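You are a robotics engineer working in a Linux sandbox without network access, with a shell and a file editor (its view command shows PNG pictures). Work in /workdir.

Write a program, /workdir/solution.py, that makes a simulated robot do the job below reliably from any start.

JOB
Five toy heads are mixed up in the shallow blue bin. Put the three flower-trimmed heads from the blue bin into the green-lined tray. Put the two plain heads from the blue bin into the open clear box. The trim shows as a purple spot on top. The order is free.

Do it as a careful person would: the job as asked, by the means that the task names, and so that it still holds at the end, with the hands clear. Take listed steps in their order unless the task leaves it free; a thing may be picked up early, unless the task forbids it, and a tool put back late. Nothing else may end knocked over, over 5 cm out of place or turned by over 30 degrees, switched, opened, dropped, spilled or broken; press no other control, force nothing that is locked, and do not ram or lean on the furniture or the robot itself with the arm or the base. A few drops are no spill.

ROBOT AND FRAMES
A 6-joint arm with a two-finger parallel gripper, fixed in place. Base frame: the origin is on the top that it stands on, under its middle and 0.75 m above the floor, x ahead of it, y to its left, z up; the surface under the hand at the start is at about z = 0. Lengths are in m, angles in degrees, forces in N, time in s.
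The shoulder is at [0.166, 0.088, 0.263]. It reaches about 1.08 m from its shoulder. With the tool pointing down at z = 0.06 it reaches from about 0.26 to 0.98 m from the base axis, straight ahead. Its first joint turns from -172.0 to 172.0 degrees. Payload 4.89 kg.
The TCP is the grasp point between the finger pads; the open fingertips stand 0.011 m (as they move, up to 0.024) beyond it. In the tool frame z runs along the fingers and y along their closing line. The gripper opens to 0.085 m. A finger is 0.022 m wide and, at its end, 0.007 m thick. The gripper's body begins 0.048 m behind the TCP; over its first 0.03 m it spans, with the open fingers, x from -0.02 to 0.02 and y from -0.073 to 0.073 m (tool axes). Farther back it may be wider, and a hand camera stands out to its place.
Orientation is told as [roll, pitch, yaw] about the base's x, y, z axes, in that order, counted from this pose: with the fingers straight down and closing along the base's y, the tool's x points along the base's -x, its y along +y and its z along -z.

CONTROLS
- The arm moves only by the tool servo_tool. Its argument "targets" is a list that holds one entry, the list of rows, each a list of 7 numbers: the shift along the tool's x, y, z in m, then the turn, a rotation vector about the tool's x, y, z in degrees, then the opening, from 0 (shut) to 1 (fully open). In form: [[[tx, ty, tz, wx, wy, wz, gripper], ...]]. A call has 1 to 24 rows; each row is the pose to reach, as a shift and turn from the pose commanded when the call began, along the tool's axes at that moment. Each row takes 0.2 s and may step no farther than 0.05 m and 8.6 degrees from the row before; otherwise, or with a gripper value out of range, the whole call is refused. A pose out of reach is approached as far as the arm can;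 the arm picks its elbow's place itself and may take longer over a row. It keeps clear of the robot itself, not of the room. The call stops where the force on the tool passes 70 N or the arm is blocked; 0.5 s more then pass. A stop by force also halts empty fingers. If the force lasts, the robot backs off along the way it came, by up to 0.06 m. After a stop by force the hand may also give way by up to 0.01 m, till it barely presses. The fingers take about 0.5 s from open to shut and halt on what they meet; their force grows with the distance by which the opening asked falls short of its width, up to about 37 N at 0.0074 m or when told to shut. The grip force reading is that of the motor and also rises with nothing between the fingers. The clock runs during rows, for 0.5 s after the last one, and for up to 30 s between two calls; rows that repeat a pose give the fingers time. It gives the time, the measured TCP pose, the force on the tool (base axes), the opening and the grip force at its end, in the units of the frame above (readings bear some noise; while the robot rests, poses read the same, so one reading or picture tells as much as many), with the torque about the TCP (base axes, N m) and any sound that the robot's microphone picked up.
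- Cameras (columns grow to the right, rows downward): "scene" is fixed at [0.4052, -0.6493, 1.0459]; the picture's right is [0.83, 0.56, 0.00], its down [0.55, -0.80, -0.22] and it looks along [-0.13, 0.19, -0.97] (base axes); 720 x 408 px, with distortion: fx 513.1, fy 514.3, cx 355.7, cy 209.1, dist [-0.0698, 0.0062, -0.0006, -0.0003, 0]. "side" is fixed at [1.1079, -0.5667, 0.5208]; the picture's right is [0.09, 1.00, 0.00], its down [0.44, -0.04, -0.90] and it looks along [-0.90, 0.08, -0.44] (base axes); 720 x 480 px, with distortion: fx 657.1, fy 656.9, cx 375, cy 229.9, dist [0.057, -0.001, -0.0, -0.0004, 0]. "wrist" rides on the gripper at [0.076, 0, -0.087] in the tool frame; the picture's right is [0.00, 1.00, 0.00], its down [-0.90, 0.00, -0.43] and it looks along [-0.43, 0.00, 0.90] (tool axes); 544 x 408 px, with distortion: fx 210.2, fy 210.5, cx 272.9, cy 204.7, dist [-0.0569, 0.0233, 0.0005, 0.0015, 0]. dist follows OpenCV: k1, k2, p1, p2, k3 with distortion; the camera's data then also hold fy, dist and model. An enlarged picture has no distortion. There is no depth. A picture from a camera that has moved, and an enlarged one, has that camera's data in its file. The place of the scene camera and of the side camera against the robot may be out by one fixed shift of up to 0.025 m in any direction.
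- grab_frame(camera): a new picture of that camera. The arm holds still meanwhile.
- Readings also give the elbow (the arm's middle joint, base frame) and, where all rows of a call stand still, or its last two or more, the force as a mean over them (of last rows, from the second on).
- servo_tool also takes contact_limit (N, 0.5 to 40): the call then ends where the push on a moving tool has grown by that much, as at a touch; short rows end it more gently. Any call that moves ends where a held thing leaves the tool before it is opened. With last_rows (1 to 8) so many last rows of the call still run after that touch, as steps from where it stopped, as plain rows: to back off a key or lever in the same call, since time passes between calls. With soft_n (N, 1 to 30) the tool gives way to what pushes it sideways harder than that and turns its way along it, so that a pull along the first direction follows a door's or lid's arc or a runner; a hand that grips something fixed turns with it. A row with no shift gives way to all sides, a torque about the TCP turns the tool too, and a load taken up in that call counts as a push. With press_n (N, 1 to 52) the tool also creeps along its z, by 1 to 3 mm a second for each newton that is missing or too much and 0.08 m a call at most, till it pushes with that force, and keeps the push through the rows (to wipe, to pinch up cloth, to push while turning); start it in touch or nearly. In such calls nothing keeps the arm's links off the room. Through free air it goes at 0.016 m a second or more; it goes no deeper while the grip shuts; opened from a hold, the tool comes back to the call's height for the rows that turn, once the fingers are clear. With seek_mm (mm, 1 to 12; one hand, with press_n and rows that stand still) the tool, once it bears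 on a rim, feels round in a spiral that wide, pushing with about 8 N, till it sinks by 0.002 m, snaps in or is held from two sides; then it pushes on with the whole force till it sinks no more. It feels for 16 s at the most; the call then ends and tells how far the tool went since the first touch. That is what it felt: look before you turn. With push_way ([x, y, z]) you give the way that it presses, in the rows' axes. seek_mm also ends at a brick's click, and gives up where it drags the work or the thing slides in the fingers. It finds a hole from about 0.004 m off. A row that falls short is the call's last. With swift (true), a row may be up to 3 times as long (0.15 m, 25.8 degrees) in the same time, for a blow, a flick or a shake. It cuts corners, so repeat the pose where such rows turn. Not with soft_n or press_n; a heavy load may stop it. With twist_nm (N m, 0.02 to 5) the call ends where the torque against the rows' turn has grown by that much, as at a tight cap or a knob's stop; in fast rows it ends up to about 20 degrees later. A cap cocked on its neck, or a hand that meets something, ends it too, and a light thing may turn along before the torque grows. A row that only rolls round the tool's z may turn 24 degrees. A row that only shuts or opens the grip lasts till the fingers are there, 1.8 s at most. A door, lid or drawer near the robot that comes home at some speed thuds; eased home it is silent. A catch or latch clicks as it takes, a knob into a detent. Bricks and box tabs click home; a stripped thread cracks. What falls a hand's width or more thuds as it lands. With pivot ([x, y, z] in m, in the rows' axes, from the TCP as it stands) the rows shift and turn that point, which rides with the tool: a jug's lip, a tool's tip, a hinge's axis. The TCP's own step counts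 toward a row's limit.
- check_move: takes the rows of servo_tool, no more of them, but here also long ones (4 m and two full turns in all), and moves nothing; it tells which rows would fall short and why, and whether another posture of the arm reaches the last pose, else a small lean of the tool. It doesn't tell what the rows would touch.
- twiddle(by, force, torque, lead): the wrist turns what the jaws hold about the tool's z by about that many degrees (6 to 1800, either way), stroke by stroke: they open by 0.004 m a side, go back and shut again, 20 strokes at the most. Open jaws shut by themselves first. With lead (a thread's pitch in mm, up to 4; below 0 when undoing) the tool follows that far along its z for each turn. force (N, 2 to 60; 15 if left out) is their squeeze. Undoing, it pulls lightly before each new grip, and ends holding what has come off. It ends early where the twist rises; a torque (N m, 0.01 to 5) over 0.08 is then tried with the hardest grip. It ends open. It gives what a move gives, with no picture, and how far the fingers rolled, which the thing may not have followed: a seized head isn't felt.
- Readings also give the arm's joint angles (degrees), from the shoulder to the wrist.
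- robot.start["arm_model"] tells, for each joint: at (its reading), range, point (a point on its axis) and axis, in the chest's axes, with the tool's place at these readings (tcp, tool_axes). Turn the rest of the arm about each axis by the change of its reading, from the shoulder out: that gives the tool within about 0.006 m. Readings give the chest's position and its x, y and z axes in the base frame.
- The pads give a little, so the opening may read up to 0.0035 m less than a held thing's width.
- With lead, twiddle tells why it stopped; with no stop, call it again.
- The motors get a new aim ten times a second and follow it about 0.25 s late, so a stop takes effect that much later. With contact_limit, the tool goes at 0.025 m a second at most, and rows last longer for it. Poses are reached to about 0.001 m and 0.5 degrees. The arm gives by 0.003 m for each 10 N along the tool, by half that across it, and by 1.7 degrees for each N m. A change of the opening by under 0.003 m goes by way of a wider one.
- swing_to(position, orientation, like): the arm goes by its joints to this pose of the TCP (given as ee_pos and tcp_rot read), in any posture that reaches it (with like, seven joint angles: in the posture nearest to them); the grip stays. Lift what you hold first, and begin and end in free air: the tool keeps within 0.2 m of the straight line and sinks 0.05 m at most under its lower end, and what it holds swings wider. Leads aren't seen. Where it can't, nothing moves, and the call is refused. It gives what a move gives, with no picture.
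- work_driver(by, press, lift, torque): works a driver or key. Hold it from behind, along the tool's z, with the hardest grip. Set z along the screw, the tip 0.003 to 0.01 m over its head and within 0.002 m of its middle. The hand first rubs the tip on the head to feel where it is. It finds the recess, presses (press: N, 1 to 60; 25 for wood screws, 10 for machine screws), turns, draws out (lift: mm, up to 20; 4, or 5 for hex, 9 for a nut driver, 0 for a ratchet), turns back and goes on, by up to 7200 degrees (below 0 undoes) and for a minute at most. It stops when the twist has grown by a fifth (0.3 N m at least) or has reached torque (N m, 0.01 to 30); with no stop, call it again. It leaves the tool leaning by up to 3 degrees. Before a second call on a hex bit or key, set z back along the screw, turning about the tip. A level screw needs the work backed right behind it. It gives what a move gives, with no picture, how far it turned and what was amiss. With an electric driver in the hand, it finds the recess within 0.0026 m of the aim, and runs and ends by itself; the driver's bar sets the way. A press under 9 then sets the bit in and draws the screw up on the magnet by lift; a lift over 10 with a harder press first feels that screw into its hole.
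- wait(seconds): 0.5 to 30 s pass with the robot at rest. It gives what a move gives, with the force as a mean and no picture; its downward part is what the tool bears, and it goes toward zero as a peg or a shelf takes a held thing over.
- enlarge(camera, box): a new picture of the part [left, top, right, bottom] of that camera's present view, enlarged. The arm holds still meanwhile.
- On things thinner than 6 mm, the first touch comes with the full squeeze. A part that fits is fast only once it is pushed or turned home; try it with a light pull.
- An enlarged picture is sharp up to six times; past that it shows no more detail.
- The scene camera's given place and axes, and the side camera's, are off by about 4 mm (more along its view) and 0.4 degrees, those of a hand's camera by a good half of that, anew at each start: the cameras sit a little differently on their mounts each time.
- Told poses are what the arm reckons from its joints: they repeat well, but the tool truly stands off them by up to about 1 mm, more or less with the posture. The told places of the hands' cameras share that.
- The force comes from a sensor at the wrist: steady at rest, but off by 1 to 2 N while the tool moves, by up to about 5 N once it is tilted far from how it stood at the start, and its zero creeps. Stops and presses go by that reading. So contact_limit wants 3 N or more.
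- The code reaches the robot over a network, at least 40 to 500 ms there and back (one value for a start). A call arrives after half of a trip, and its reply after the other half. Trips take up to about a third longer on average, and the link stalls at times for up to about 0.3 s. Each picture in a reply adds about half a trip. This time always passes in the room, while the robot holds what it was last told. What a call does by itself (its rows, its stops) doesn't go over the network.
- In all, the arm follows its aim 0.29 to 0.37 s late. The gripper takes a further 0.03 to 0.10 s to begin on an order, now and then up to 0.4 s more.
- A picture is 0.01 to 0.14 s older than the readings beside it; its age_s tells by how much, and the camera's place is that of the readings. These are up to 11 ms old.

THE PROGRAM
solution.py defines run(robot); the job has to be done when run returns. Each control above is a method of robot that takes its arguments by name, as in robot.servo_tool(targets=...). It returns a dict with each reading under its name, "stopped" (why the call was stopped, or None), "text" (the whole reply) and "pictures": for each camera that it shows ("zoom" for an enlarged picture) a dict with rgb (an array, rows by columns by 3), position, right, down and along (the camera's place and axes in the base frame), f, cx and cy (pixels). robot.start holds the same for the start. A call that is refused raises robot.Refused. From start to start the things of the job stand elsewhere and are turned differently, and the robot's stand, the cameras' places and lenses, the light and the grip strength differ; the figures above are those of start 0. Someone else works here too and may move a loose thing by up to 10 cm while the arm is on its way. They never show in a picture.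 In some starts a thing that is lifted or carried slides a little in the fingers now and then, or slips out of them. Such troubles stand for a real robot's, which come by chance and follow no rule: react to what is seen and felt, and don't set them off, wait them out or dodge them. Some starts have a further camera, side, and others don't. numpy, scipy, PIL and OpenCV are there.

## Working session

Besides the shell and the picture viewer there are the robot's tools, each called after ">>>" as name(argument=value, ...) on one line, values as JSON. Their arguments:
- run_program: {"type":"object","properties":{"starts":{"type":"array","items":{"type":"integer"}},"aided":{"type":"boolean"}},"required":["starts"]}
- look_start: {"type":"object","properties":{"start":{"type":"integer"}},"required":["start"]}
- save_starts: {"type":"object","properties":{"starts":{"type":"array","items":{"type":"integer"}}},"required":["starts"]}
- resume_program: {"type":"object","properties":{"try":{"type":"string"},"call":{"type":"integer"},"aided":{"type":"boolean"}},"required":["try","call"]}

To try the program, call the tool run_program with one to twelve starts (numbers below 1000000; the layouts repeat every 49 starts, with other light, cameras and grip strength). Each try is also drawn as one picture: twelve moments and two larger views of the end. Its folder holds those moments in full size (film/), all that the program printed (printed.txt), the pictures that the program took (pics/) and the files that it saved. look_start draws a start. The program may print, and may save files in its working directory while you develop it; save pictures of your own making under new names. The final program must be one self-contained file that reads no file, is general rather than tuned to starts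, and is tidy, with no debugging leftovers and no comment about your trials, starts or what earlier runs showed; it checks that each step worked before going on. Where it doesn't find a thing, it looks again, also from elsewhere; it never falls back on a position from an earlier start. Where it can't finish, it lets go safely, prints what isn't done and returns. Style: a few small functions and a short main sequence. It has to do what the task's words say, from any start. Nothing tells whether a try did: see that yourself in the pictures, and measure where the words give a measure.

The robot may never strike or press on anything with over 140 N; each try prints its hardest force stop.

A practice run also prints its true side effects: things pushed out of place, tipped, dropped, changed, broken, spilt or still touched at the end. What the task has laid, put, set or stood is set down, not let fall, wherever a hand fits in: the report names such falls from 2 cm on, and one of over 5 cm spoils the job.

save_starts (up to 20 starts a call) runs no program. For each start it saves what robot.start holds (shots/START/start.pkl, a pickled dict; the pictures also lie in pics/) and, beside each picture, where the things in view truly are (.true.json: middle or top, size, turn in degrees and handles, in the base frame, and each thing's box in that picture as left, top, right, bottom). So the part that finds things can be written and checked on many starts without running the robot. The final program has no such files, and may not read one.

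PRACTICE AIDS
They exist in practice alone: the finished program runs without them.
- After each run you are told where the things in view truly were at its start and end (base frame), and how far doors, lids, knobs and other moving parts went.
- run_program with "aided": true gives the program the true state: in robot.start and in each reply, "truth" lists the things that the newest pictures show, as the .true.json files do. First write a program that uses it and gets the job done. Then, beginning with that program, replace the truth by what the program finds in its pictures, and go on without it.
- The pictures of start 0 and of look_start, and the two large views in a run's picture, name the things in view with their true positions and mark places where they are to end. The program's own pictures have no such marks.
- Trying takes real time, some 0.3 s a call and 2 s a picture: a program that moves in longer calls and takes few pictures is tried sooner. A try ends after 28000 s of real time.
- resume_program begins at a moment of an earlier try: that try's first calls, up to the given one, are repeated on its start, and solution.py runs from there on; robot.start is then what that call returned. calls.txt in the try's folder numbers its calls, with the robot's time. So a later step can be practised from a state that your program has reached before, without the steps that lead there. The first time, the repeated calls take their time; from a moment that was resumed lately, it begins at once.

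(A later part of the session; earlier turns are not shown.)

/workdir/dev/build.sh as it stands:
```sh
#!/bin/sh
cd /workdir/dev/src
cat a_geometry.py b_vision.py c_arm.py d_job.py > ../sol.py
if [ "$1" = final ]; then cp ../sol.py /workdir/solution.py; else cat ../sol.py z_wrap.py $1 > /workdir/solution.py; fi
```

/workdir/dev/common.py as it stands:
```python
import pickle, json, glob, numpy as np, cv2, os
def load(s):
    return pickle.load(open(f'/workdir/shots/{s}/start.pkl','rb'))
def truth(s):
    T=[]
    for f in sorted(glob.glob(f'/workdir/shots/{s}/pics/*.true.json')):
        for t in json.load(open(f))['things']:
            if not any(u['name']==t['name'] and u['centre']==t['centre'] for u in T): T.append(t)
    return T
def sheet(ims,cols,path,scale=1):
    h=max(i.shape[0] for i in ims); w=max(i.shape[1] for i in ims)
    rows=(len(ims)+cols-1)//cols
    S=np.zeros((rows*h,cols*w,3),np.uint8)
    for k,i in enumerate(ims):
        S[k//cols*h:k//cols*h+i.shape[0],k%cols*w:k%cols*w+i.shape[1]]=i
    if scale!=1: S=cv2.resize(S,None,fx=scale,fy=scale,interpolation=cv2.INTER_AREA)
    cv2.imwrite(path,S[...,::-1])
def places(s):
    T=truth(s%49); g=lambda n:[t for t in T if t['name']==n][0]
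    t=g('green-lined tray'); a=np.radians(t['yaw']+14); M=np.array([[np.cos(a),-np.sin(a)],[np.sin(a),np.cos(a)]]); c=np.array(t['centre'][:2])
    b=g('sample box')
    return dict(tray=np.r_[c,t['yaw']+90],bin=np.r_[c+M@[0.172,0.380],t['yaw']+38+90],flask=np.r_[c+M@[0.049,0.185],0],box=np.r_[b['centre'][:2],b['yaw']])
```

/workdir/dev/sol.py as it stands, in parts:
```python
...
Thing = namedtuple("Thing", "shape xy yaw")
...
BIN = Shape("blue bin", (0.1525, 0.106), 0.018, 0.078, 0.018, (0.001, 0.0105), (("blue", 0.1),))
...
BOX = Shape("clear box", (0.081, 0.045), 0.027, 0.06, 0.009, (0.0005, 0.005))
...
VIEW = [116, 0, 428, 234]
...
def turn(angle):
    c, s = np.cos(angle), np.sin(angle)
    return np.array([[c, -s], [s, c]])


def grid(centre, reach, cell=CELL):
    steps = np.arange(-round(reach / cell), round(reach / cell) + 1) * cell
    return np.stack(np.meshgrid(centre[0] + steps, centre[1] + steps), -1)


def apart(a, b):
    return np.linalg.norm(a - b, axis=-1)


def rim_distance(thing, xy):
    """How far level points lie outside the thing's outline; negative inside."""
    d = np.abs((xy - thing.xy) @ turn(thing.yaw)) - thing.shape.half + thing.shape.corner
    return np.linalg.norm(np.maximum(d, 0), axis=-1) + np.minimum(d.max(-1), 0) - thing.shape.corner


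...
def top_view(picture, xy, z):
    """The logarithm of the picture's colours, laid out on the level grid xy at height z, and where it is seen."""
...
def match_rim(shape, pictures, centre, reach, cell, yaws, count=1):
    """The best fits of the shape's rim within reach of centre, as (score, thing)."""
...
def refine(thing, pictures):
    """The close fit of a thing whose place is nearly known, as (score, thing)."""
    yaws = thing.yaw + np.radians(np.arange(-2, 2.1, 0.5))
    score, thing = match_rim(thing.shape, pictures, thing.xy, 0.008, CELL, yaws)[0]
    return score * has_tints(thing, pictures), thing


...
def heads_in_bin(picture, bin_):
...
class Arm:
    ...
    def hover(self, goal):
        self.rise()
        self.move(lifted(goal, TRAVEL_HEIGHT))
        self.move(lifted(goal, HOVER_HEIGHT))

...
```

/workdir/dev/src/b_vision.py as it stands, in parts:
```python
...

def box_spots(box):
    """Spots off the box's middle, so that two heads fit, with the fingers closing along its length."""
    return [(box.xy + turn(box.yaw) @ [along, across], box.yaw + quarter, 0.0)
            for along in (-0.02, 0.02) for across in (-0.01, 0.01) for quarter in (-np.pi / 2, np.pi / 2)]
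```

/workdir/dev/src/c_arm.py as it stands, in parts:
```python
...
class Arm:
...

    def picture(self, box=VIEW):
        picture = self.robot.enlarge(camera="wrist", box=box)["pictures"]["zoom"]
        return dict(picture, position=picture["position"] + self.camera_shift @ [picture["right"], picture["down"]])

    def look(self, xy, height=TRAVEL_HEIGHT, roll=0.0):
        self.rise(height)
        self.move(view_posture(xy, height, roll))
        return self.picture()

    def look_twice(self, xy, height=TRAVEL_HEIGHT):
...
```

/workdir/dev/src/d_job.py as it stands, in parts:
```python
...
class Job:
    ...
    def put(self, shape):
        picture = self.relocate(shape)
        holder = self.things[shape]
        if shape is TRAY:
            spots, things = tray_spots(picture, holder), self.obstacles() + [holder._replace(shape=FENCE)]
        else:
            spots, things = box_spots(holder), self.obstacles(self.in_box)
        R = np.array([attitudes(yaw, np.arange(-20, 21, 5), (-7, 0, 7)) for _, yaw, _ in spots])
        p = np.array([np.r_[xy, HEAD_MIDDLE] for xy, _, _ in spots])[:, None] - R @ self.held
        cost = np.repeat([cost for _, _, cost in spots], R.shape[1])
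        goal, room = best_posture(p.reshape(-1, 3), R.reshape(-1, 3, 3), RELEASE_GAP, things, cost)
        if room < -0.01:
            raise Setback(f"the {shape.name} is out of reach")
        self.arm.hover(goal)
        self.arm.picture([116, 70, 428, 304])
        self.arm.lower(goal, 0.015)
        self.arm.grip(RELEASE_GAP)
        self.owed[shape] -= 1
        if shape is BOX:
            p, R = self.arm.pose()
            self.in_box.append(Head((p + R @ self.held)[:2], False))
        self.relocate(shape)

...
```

```bash
cd /workdir/dev; cat > q2.py <<'E'
import time,sys,pickle
from sol import *
from common import *
np.set_printoptions(linewidth=200,precision=2,suppress=True)
for d in sorted(sum([glob.glob(f'/workdir/runs/{r}_*') for r in sys.argv[1:]],[])):
    L=pickle.load(open(d+'/log.pkl','rb')); out={}; hover=[]; herr=[]; last={}; tag=''
    for l in L:
        if l[0]=='pic': tag=l[1]; pic=l[2]; tr=l[3]
        if l[0]=='fit':
            k=l[1].split()[-1]
            if l[6]=='relocate': out.setdefault(k,[]).append(l[2]); last[k]=l
            elif 'inspect' in tag and l[5]==2: out.setdefault('I'+k,[]).append(l[2])
        if l[0]=='pic' and tag.endswith('put:box/picture'):
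            b=Thing(BOX,last['box'][3],last['box'][4]); s,f=refine(b,[pic])
            fake=[refine(b._replace(xy=b.xy+o),[pic])[0] for o in ([.03,0],[0,.03],[-.03,0],[0,-.03],[.06,.06],[-.05,.05])]
            hover.append((round(float(s),2),round(float(apart(f.xy,b.xy))*1000),round(float(max(fake)),2)))
    rooms=[l[2] for i,l in enumerate(L) if l[0]=='plan' and L[i+1][0]!='plan']
    print(d[-3:],{k:(np.round(v[::2],2).tolist() if k[0]=='I' else round(min(v),2)) for k,v in out.items()},hover)
E
python3 q2.py 010 011
```

```text
100 {'Ibin': [0.63], 'Iflask': [0.65], 'Itray': [0.79], 'Ibox': [0.59], 'bin': 0.66, 'tray': 0.83, 'box': 0.61} [(0.35, 0, 0.16), (0.36, 0, 0.11)]
101 {'Ibin': [0.62], 'Iflask': [0.59], 'Itray': [0.66], 'Ibox': [0.68], 'bin': 0.67, 'tray': 0.7, 'box': 0.65} [(0.32, 3, 0.22), (0.38, 2, 0.29)]
102 {'Ibin': [0.79], 'Iflask': [0.71], 'Itray': [0.69], 'Ibox': [0.75], 'bin': 0.73, 'tray': 0.63, 'box': 0.73} [(0.42, 1, 0.21), (0.38, 1, 0.13)]
103 {'Ibin': [0.61], 'Iflask': [0.64], 'Itray': [0.68], 'Ibox': [0.62], 'bin': 0.71, 'tray': 0.75, 'box': 0.64} [(0.39, 4, 0.14), (0.35, 1, 0.09)]
104 {'Ibin': [0.6], 'Iflask': [0.67], 'Itray': [0.69], 'Ibox': [0.62], 'bin': 0.65, 'tray': 0.65, 'box': 0.64} [(0.32, 2, 0.11), (0.37, 2, 0.12)]
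105 {'Ibin': [0.8], 'Iflask': [0.69], 'Itray': [0.79], 'Ibox': [0.73], 'bin': 0.74, 'tray': 0.7, 'box': 0.73} [(0.43, 1, 0.19), (0.33, 2, 0.1)]
106 {'Ibin': [0.55], 'Iflask': [0.71], 'Itray': [0.77], 'Ibox': [0.7], 'bin': 0.71, 'tray': 0.68, 'box': 0.76} [(0.32, 4, 0.07), (0.46, 5, 0.17)]
107 {'Ibin': [0.7], 'Iflask': [0.7], 'Itray': [0.74], 'Ibox': [0.66], 'bin': 0.71, 'tray': 0.67, 'box': 0.64} [(0.32, 1, 0.2), (0.36, 2, 0.22)]
108 {'Ibin': [0.56], 'Iflask': [0.66], 'Itray': [0.7], 'Ibox': [0.59], 'bin': 0.73, 'tray': 0.76, 'box': 0.63} [(0.41, 1, 0.16), (0.35, 0, 0.15)]
109 {'Ibin': [0.7], 'Iflask': [0.7], 'Itray': [0.72], 'Ibox': [0.68], 'bin': 0.74, 'tray': 0.67, 'box': 0.76} [(0.47, 3, 0.24), (0.46, 3, 0.2)]
110 {'Ibin': [0.63], 'Iflask': [0.67], 'Itray': [0.76], 'Ibox': [0.65], 'bin': 0.88, 'tray': 0.79, 'box': 0.67} [(0.37, 4, 0.19), (0.33, 4, 0.16)]
111 {'Ibin': [0.74], 'Iflask': [0.65], 'Itray': [0.78], 'Ibox': [0.66], 'bin': 0.88, 'tray': 0.82, 'box': 0.7} [(0.36, 3, 0.14), (0.36, 1, 0.15)]
112 {'Ibin': [0.54], 'Iflask': [0.68], 'Itray': [0.73], 'Ibox': [0.73], 'bin': 0.79, 'tray': 0.77, 'box': 0.68} [(0.44, 1, 0.29), (0.38, 2, 0.13)]
113 {'Ibin': [0.7], 'Iflask': [0.63], 'Itray': [0.74], 'Ibox': [0.7], 'bin': 0.9, 'tray': 0.8, 'box': 0.64} [(0.41, 1, 0.06), (0.41, 1, 0.25)]
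114 {'Ibin': [0.74], 'Iflask': [0.63], 'Itray': [0.72], 'Ibox': [0.69], 'bin': 0.85, 'tray': 0.75, 'box': 0.69} [(0.33, 4, 0.23), (0.37, 2, 0.22)]
115 {'Ibin': [0.75], 'Iflask': [0.7], 'Itray': [0.74], 'Ibox': [0.75], 'bin': 0.74, 'tray': 0.68, 'box': 0.75} [(0.31, 2, 0.3), (0.38, 2, 0.18)]
```

```bash
cd /workdir/dev; cat > q3.py <<'E'
import time,sys,pickle
from sol import *
from common import *
ims=[]
for d in sorted(glob.glob('/workdir/runs/011_*'))[:8]:
    L=pickle.load(open(d+'/log.pkl','rb'))
    ims+=[l[2]['rgb'] for l in L if l[0]=='pic' and l[1].endswith('put:box/picture')][1:]
    ims+=[l[2]['rgb'] for l in L if l[0]=='pic' and 'put:box/relocate' in l[1]][-1:]
sheet(ims,4,'d.png',0.7)
E
python3 q3.py
```

```text
(no output)
```

View /workdir/dev/d.png

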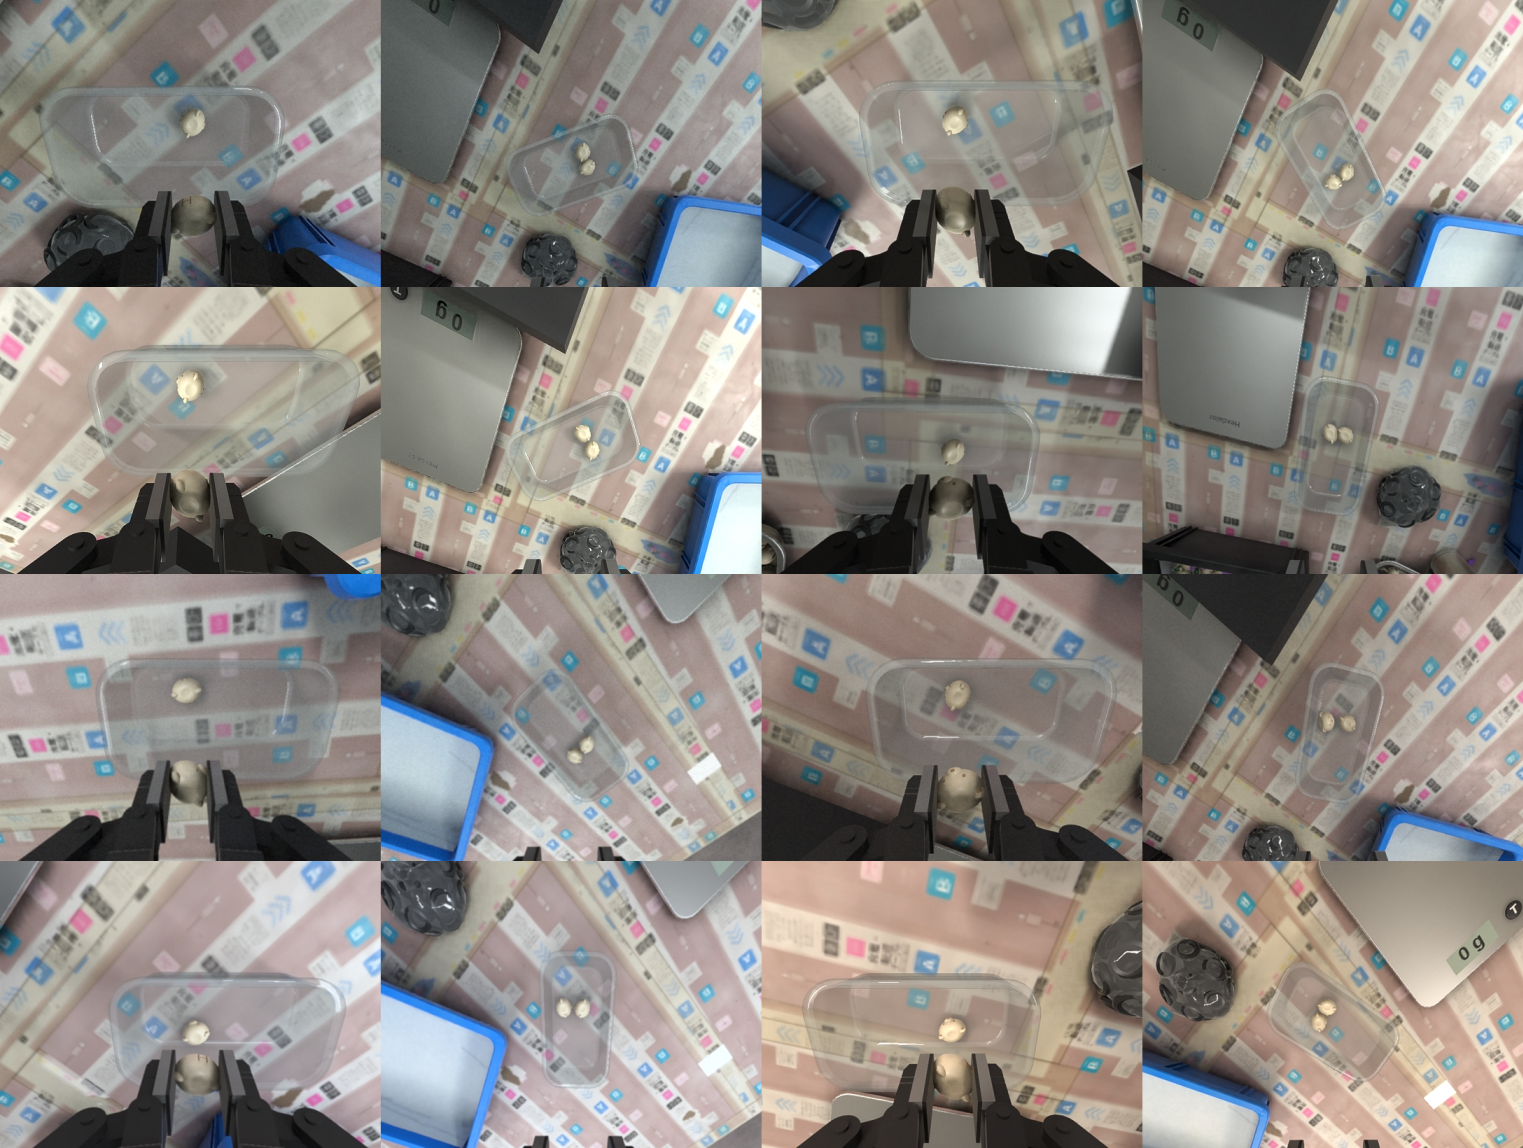

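```bash
cd /workdir/dev; cat > q4.py <<'E'
import time,sys,pickle
from sol import *
from common import *
np.set_printoptions(linewidth=200,precision=2,suppress=True)
for d in sorted(sum([glob.glob(f'/workdir/runs/{r}_*') for r in sys.argv[1:]],[])):
    L=pickle.load(open(d+'/log.pkl','rb')); hover=[]; last={}; prev=None; moves=[]; errs=[]; gaps=[]
    for i,l in enumerate(L):
        if l[0]=='fit' and l[6]=='relocate': last[l[1].split()[-1]]=l
        if l[0]=='pic' and l[1].endswith('put:box/picture'):
            b=Thing(BOX,last['box'][3],last['box'][4]); F=match_rim(BOX,[l[2]],b.xy,0.1,0.002,[b.yaw],2)
            hover.append((round(float(F[0][0]),2),round(float(apart(F[0][1].xy,b.xy))*1000),round(float(F[1][0]),2)))
        if l[0]=='pic' and ('relocate:bin' in l[1] or 'calibrate' in l[1] or 'inspect:bin' in l[1]) and l[3]:
            B=[t for t in l[3] if t['name']=='shallow bin']
            if not B: continue
            b=Thing(BIN,np.array(B[0]['centre'][:2]),np.radians(B[0]['yaw']+90))
            H=np.array([t['centre'][:2] for t in l[3] if 'head' in t['name'] and rim_distance(b,np.array(t['centre'][:2]))<-0.01])
            if not len(H): continue
            if prev is not None: moves.append(round(max(apart(prev,h-b.xy).min() for h in H)*1000))
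            prev=H-b.xy
            if 'pick' in l[1]:
                import sol
                pic=l[2]; errs.append(round(max(apart(H,h.xy).min() for h in heads_in_bin(pic,b))*1000))
        if l[0]=='move' and l[1].endswith('pick/grip/send') and l[2]['finger_gap']<0.03: gaps.append([l[2]['finger_gap']])
        if l[0]=='move' and 'put' in l[1] and 'lower' in l[1]: gaps[-1].append(l[2]['finger_gap'])
    print(d[-3:],hover,'moves',moves,'rawerr',errs,'gapchg',[round((g[-1]-g[0])*1000,1) for g in gaps],'min %.3f'%np.min([g[0] for g in gaps]))
E
python3 q4.py 010 011; sed -n 1,12p ../runs/011_start104/calls.txt
```

```text
100 [(0.26, 48, 0.22), (0.24, 35, 0.22)] moves [0, 0, 0, 0, 2, 6, 1, 3, 0] rawerr [1, 2, 2, 1, 1, 1] gapchg [0.0, 0.0, -0.3, 0.0, 0.0] min 0.021
101 [(0.2, 83, 0.2), (0.29, 87, 0.27)] moves [0, 0, 0, 0, 1, 0, 2, 0, 0] rawerr [5, 6, 6, 6, 6, 7] gapchg [0.0, 0.0, -0.4, 0.0, 0.0] min 0.020
102 [(0.27, 0, 0.22), (0.35, 0, 0.18)] moves [0, 0, 0, 0, 3, 0, 1, 1] rawerr [5, 4, 4, 4, 4] gapchg [0.0, 0.0, -4.4, -0.5, -3.1] min 0.021
103 [(0.32, 4, 0.24), (0.3, 0, 0.27)] moves [0, 0, 0, 0, 0, 0, 4, 0, 0] rawerr [6, 6, 5, 6, 6, 6] gapchg [0.0, 0.0, 0.0, -0.4, 0.0] min 0.021
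104 [(0.24, 36, 0.15), (0.27, 3, 0.2)] moves [0, 0, 0, 0, 1, 1, 1, 1] rawerr [4, 4, 4, 4, 2] gapchg [0.0, 0.0, 0.0, 0.0, 0.0] min 0.021
105 [(0.29, 2, 0.26), (0.26, 2, 0.11)] moves [0, 0, 0, 0, 1, 1, 0, 1] rawerr [4, 3, 4, 4, 3] gapchg [-0.4, -0.4, -0.4, -0.4, 0.0] min 0.021
106 [(0.25, 7, 0.25), (0.43, 7, 0.23)] moves [0, 0, 0, 0, 0, 0, 0, 0] rawerr [4, 4, 4, 4, 4] gapchg [0.0, 0.0, 0.0, 0.0, 0.0] min 0.021
107 [(0.29, 58, 0.27), (0.28, 99, 0.25)] moves [0, 0, 0, 0, 1, 0, 0, 0] rawerr [2, 2, 2, 2, 1] gapchg [0.0, -1.0, -0.7, -0.7, 0.0] min 0.021
108 [(0.34, 2, 0.31), (0.29, 91, 0.29)] moves [0, 0, 0, 0, 2, 3, 1, 0, 0] rawerr [4, 3, 4, 4, 3, 3] gapchg [0.0, 0.0, -0.4, 0.0, 0.0] min 0.021
109 [(0.4, 3, 0.23), (0.37, 3, 0.2)] moves [0, 0, 0, 0, 2, 1, 0, 0] rawerr [6, 5, 6, 6, 6] gapchg [-0.6, -0.6, 0.0, 0.0, 0.0] min 0.021
110 [(0.27, 4, 0.15), (0.24, 4, 0.2)] moves [0, 0, 0, 0, 2, 6, 1, 1, 0] rawerr [4, 4, 4, 5, 4, 4] gapchg [-0.4, 0.0, 0.0, -0.4, -0.4] min 0.020
111 [(0.28, 47, 0.23), (0.27, 6, 0.26)] moves [0, 0, 0, 0, 0, 0, 1, 0, 0] rawerr [3, 3, 3, 4, 4, 3] gapchg [0.0, 0.0, 0.0, 0.0, 0.0] min 0.021
112 [(0.33, 4, 0.27), (0.32, 3, 0.27)] moves [0, 0, 0, 0, 0, 0, 1, 0, 0] rawerr [3, 3, 3, 3, 3, 3] gapchg [0.0, 0.0, 0.0, 0.0, 0.0] min 0.021
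113 [(0.3, 4, 0.26), (0.32, 4, 0.31)] moves [0, 0, 0, 0, 0, 0, 3, 0, 1] rawerr [4, 3, 3, 2, 3, 2] gapchg [0.0, -1.2, 0.0, 0.0, 0.0] min 0.021
114 [(0.29, 8, 0.24), (0.28, 0, 0.27)] moves [0, 0, 0, 0, 0, 0, 0, 0, 0] rawerr [4, 3, 3, 3, 3, 3] gapchg [0.0, 0.0, 0.0, 0.0, 0.0] min 0.020
115 [(0.39, 94, 0.33), (0.3, 3, 0.26)] moves [0, 0, 0, 0, 1, 0, 1, 0] rawerr [3, 3, 3, 3, 1] gapchg [0.0, 0.0, 0.0, 0.0, 0.0] min 0.021
1 5.5 s servo_tool
2 8.5 s servo_tool
3 8.7 s enlarge
4 13.5 s servo_tool
5 18.3 s servo_tool
6 18.5 s enlarge
7 21.0 s servo_tool
8 21.2 s enlarge
9 25.9 s servo_tool
10 30.6 s servo_tool
11 30.8 s enlarge
12 33.3 s servo_tool
```

```bash
cd /workdir/dev; cat > q5.py <<'E'
import time,sys,pickle
from sol import *
from common import *
np.set_printoptions(linewidth=200,precision=2,suppress=True)
ims=[]
for d in sorted(sum([glob.glob(f'/workdir/runs/{r}_*') for r in sys.argv[1:]],[]))[::2]:
    L=pickle.load(open(d+'/log.pkl','rb')); last={}
    for i,l in enumerate(L):
        if l[0]=='fit' and l[6]=='relocate': last[l[1].split()[-1]]=l
        if l[0]=='pic' and 'relocate:box' in l[1]: far=l[2]
        if l[0]=='pic' and l[1].endswith('put:box/picture'):
            b=Thing(BOX,last['box'][3],last['box'][4])
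            print(d[-3:],np.array([refine(b._replace(shape=BOX._replace(top=z)),[l[2]])[0] for z in np.arange(0.046,0.07,0.002)]))
            for p in (far,l[2]):
                xy=grid((0,0),0.1,0.0005)[80:-80]@turn(b.yaw).T+b.xy; v,_=top_view(p,xy,0.06); im=(np.exp(v)-15).clip(0,255).astype(np.uint8).copy()
                im[(np.abs(rim_distance(b,xy))<0.0003)&((np.indices(xy.shape[:2]).sum(0)//3)%3==0)]=(255,0,0); ims.append(im)
            break
sheet(ims,4,'d.png')
E
python3 q5.py 010 011
```

```text
100 [0.24 0.27 0.28 0.28 0.28 0.32 0.34 0.35 0.37 0.42 0.39 0.35 0.35]
102 [0.32 0.34 0.34 0.39 0.39 0.44 0.44 0.42 0.39 0.39 0.35 0.33 0.35]
104 [0.29 0.29 0.31 0.33 0.36 0.38 0.34 0.32 0.32 0.29 0.27 0.27 0.24]
106 [0.29 0.3  0.29 0.29 0.3  0.29 0.31 0.32 0.32 0.32 0.31 0.28 0.27]
108 [0.32 0.33 0.37 0.37 0.42 0.41 0.41 0.41 0.42 0.38 0.36 0.34 0.34]
110 [0.28 0.28 0.3  0.36 0.34 0.36 0.38 0.37 0.34 0.3  0.3  0.24 0.2 ]
112 [0.41 0.41 0.43 0.42 0.47 0.46 0.45 0.44 0.38 0.36 0.32 0.3  0.27]
114 [0.23 0.23 0.25 0.28 0.3  0.28 0.34 0.33 0.3  0.27 0.26 0.23 0.23]
```

View /workdir/dev/d.png

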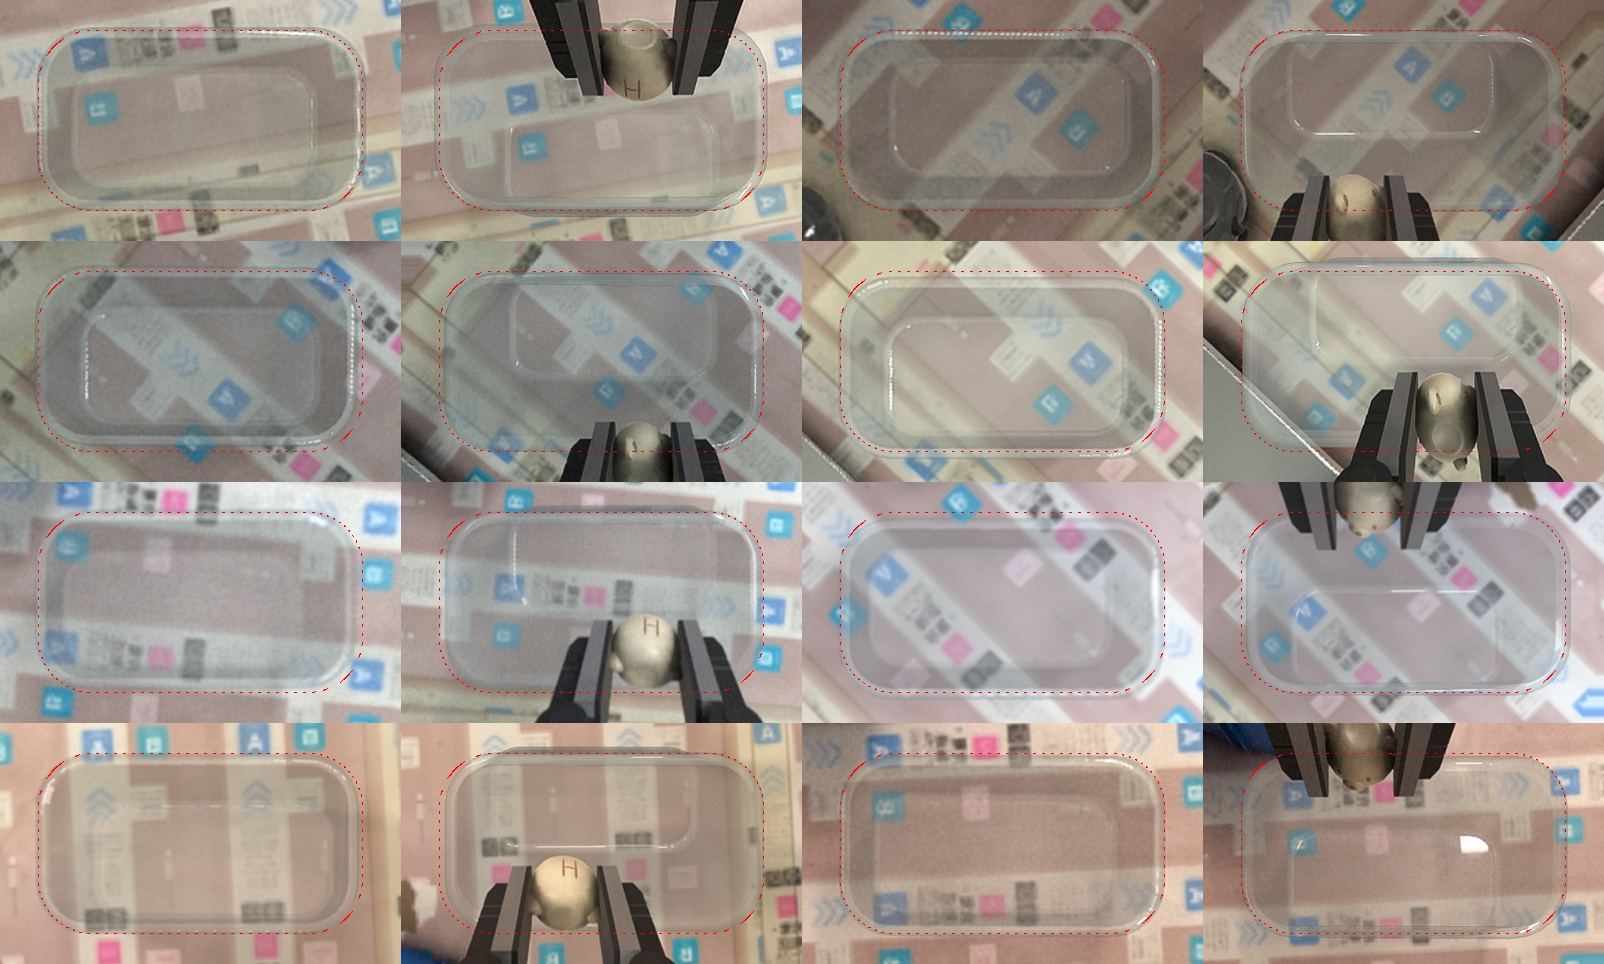

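```bash
cd /workdir/dev/src; python3 - <<'E'
s=open('b_vision.py').read()
i=s.index('def box_spots')
s=s[:i]+'''def box_spots(box, heads):
    """Spots off the box's middle and away from the heads in it, with the fingers closing along its length."""
    places = [box.xy + turn(box.yaw) @ [along, across] for along in (-0.02, 0.02) for across in (-0.01, 0.01)]
    return [(xy, box.yaw + quarter, sum(1000 * max(0.032 - apart(xy, head.xy), 0) for head in heads))
            for xy in places for quarter in (-np.pi / 2, np.pi / 2)]


'''
open('b_vision.py','w').write(s)
s=open('d_job.py').read()
s=s.replace("box_spots(holder)","box_spots(holder, self.in_box)").replace("        self.arm.picture([116, 70, 428, 304])\n","")
open('d_job.py','w').write(s)
s=open('c_arm.py').read()
s=s.replace('''    def picture(self, box=VIEW):
        picture = self.robot.enlarge(camera="wrist", box=box)["pictures"]["zoom"]
        return dict(picture, position=picture["position"] + self.camera_shift @ [picture["right"], picture["down"]])

''','').replace('''        return self.picture()
''','''        picture = self.robot.enlarge(camera="wrist", box=VIEW)["pictures"]["zoom"]
        return dict(picture, position=picture["position"] + self.camera_shift @ [picture["right"], picture["down"]])
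''')
open('c_arm.py','w').write(s)
E
../build.sh
```

```text
(no output)
```

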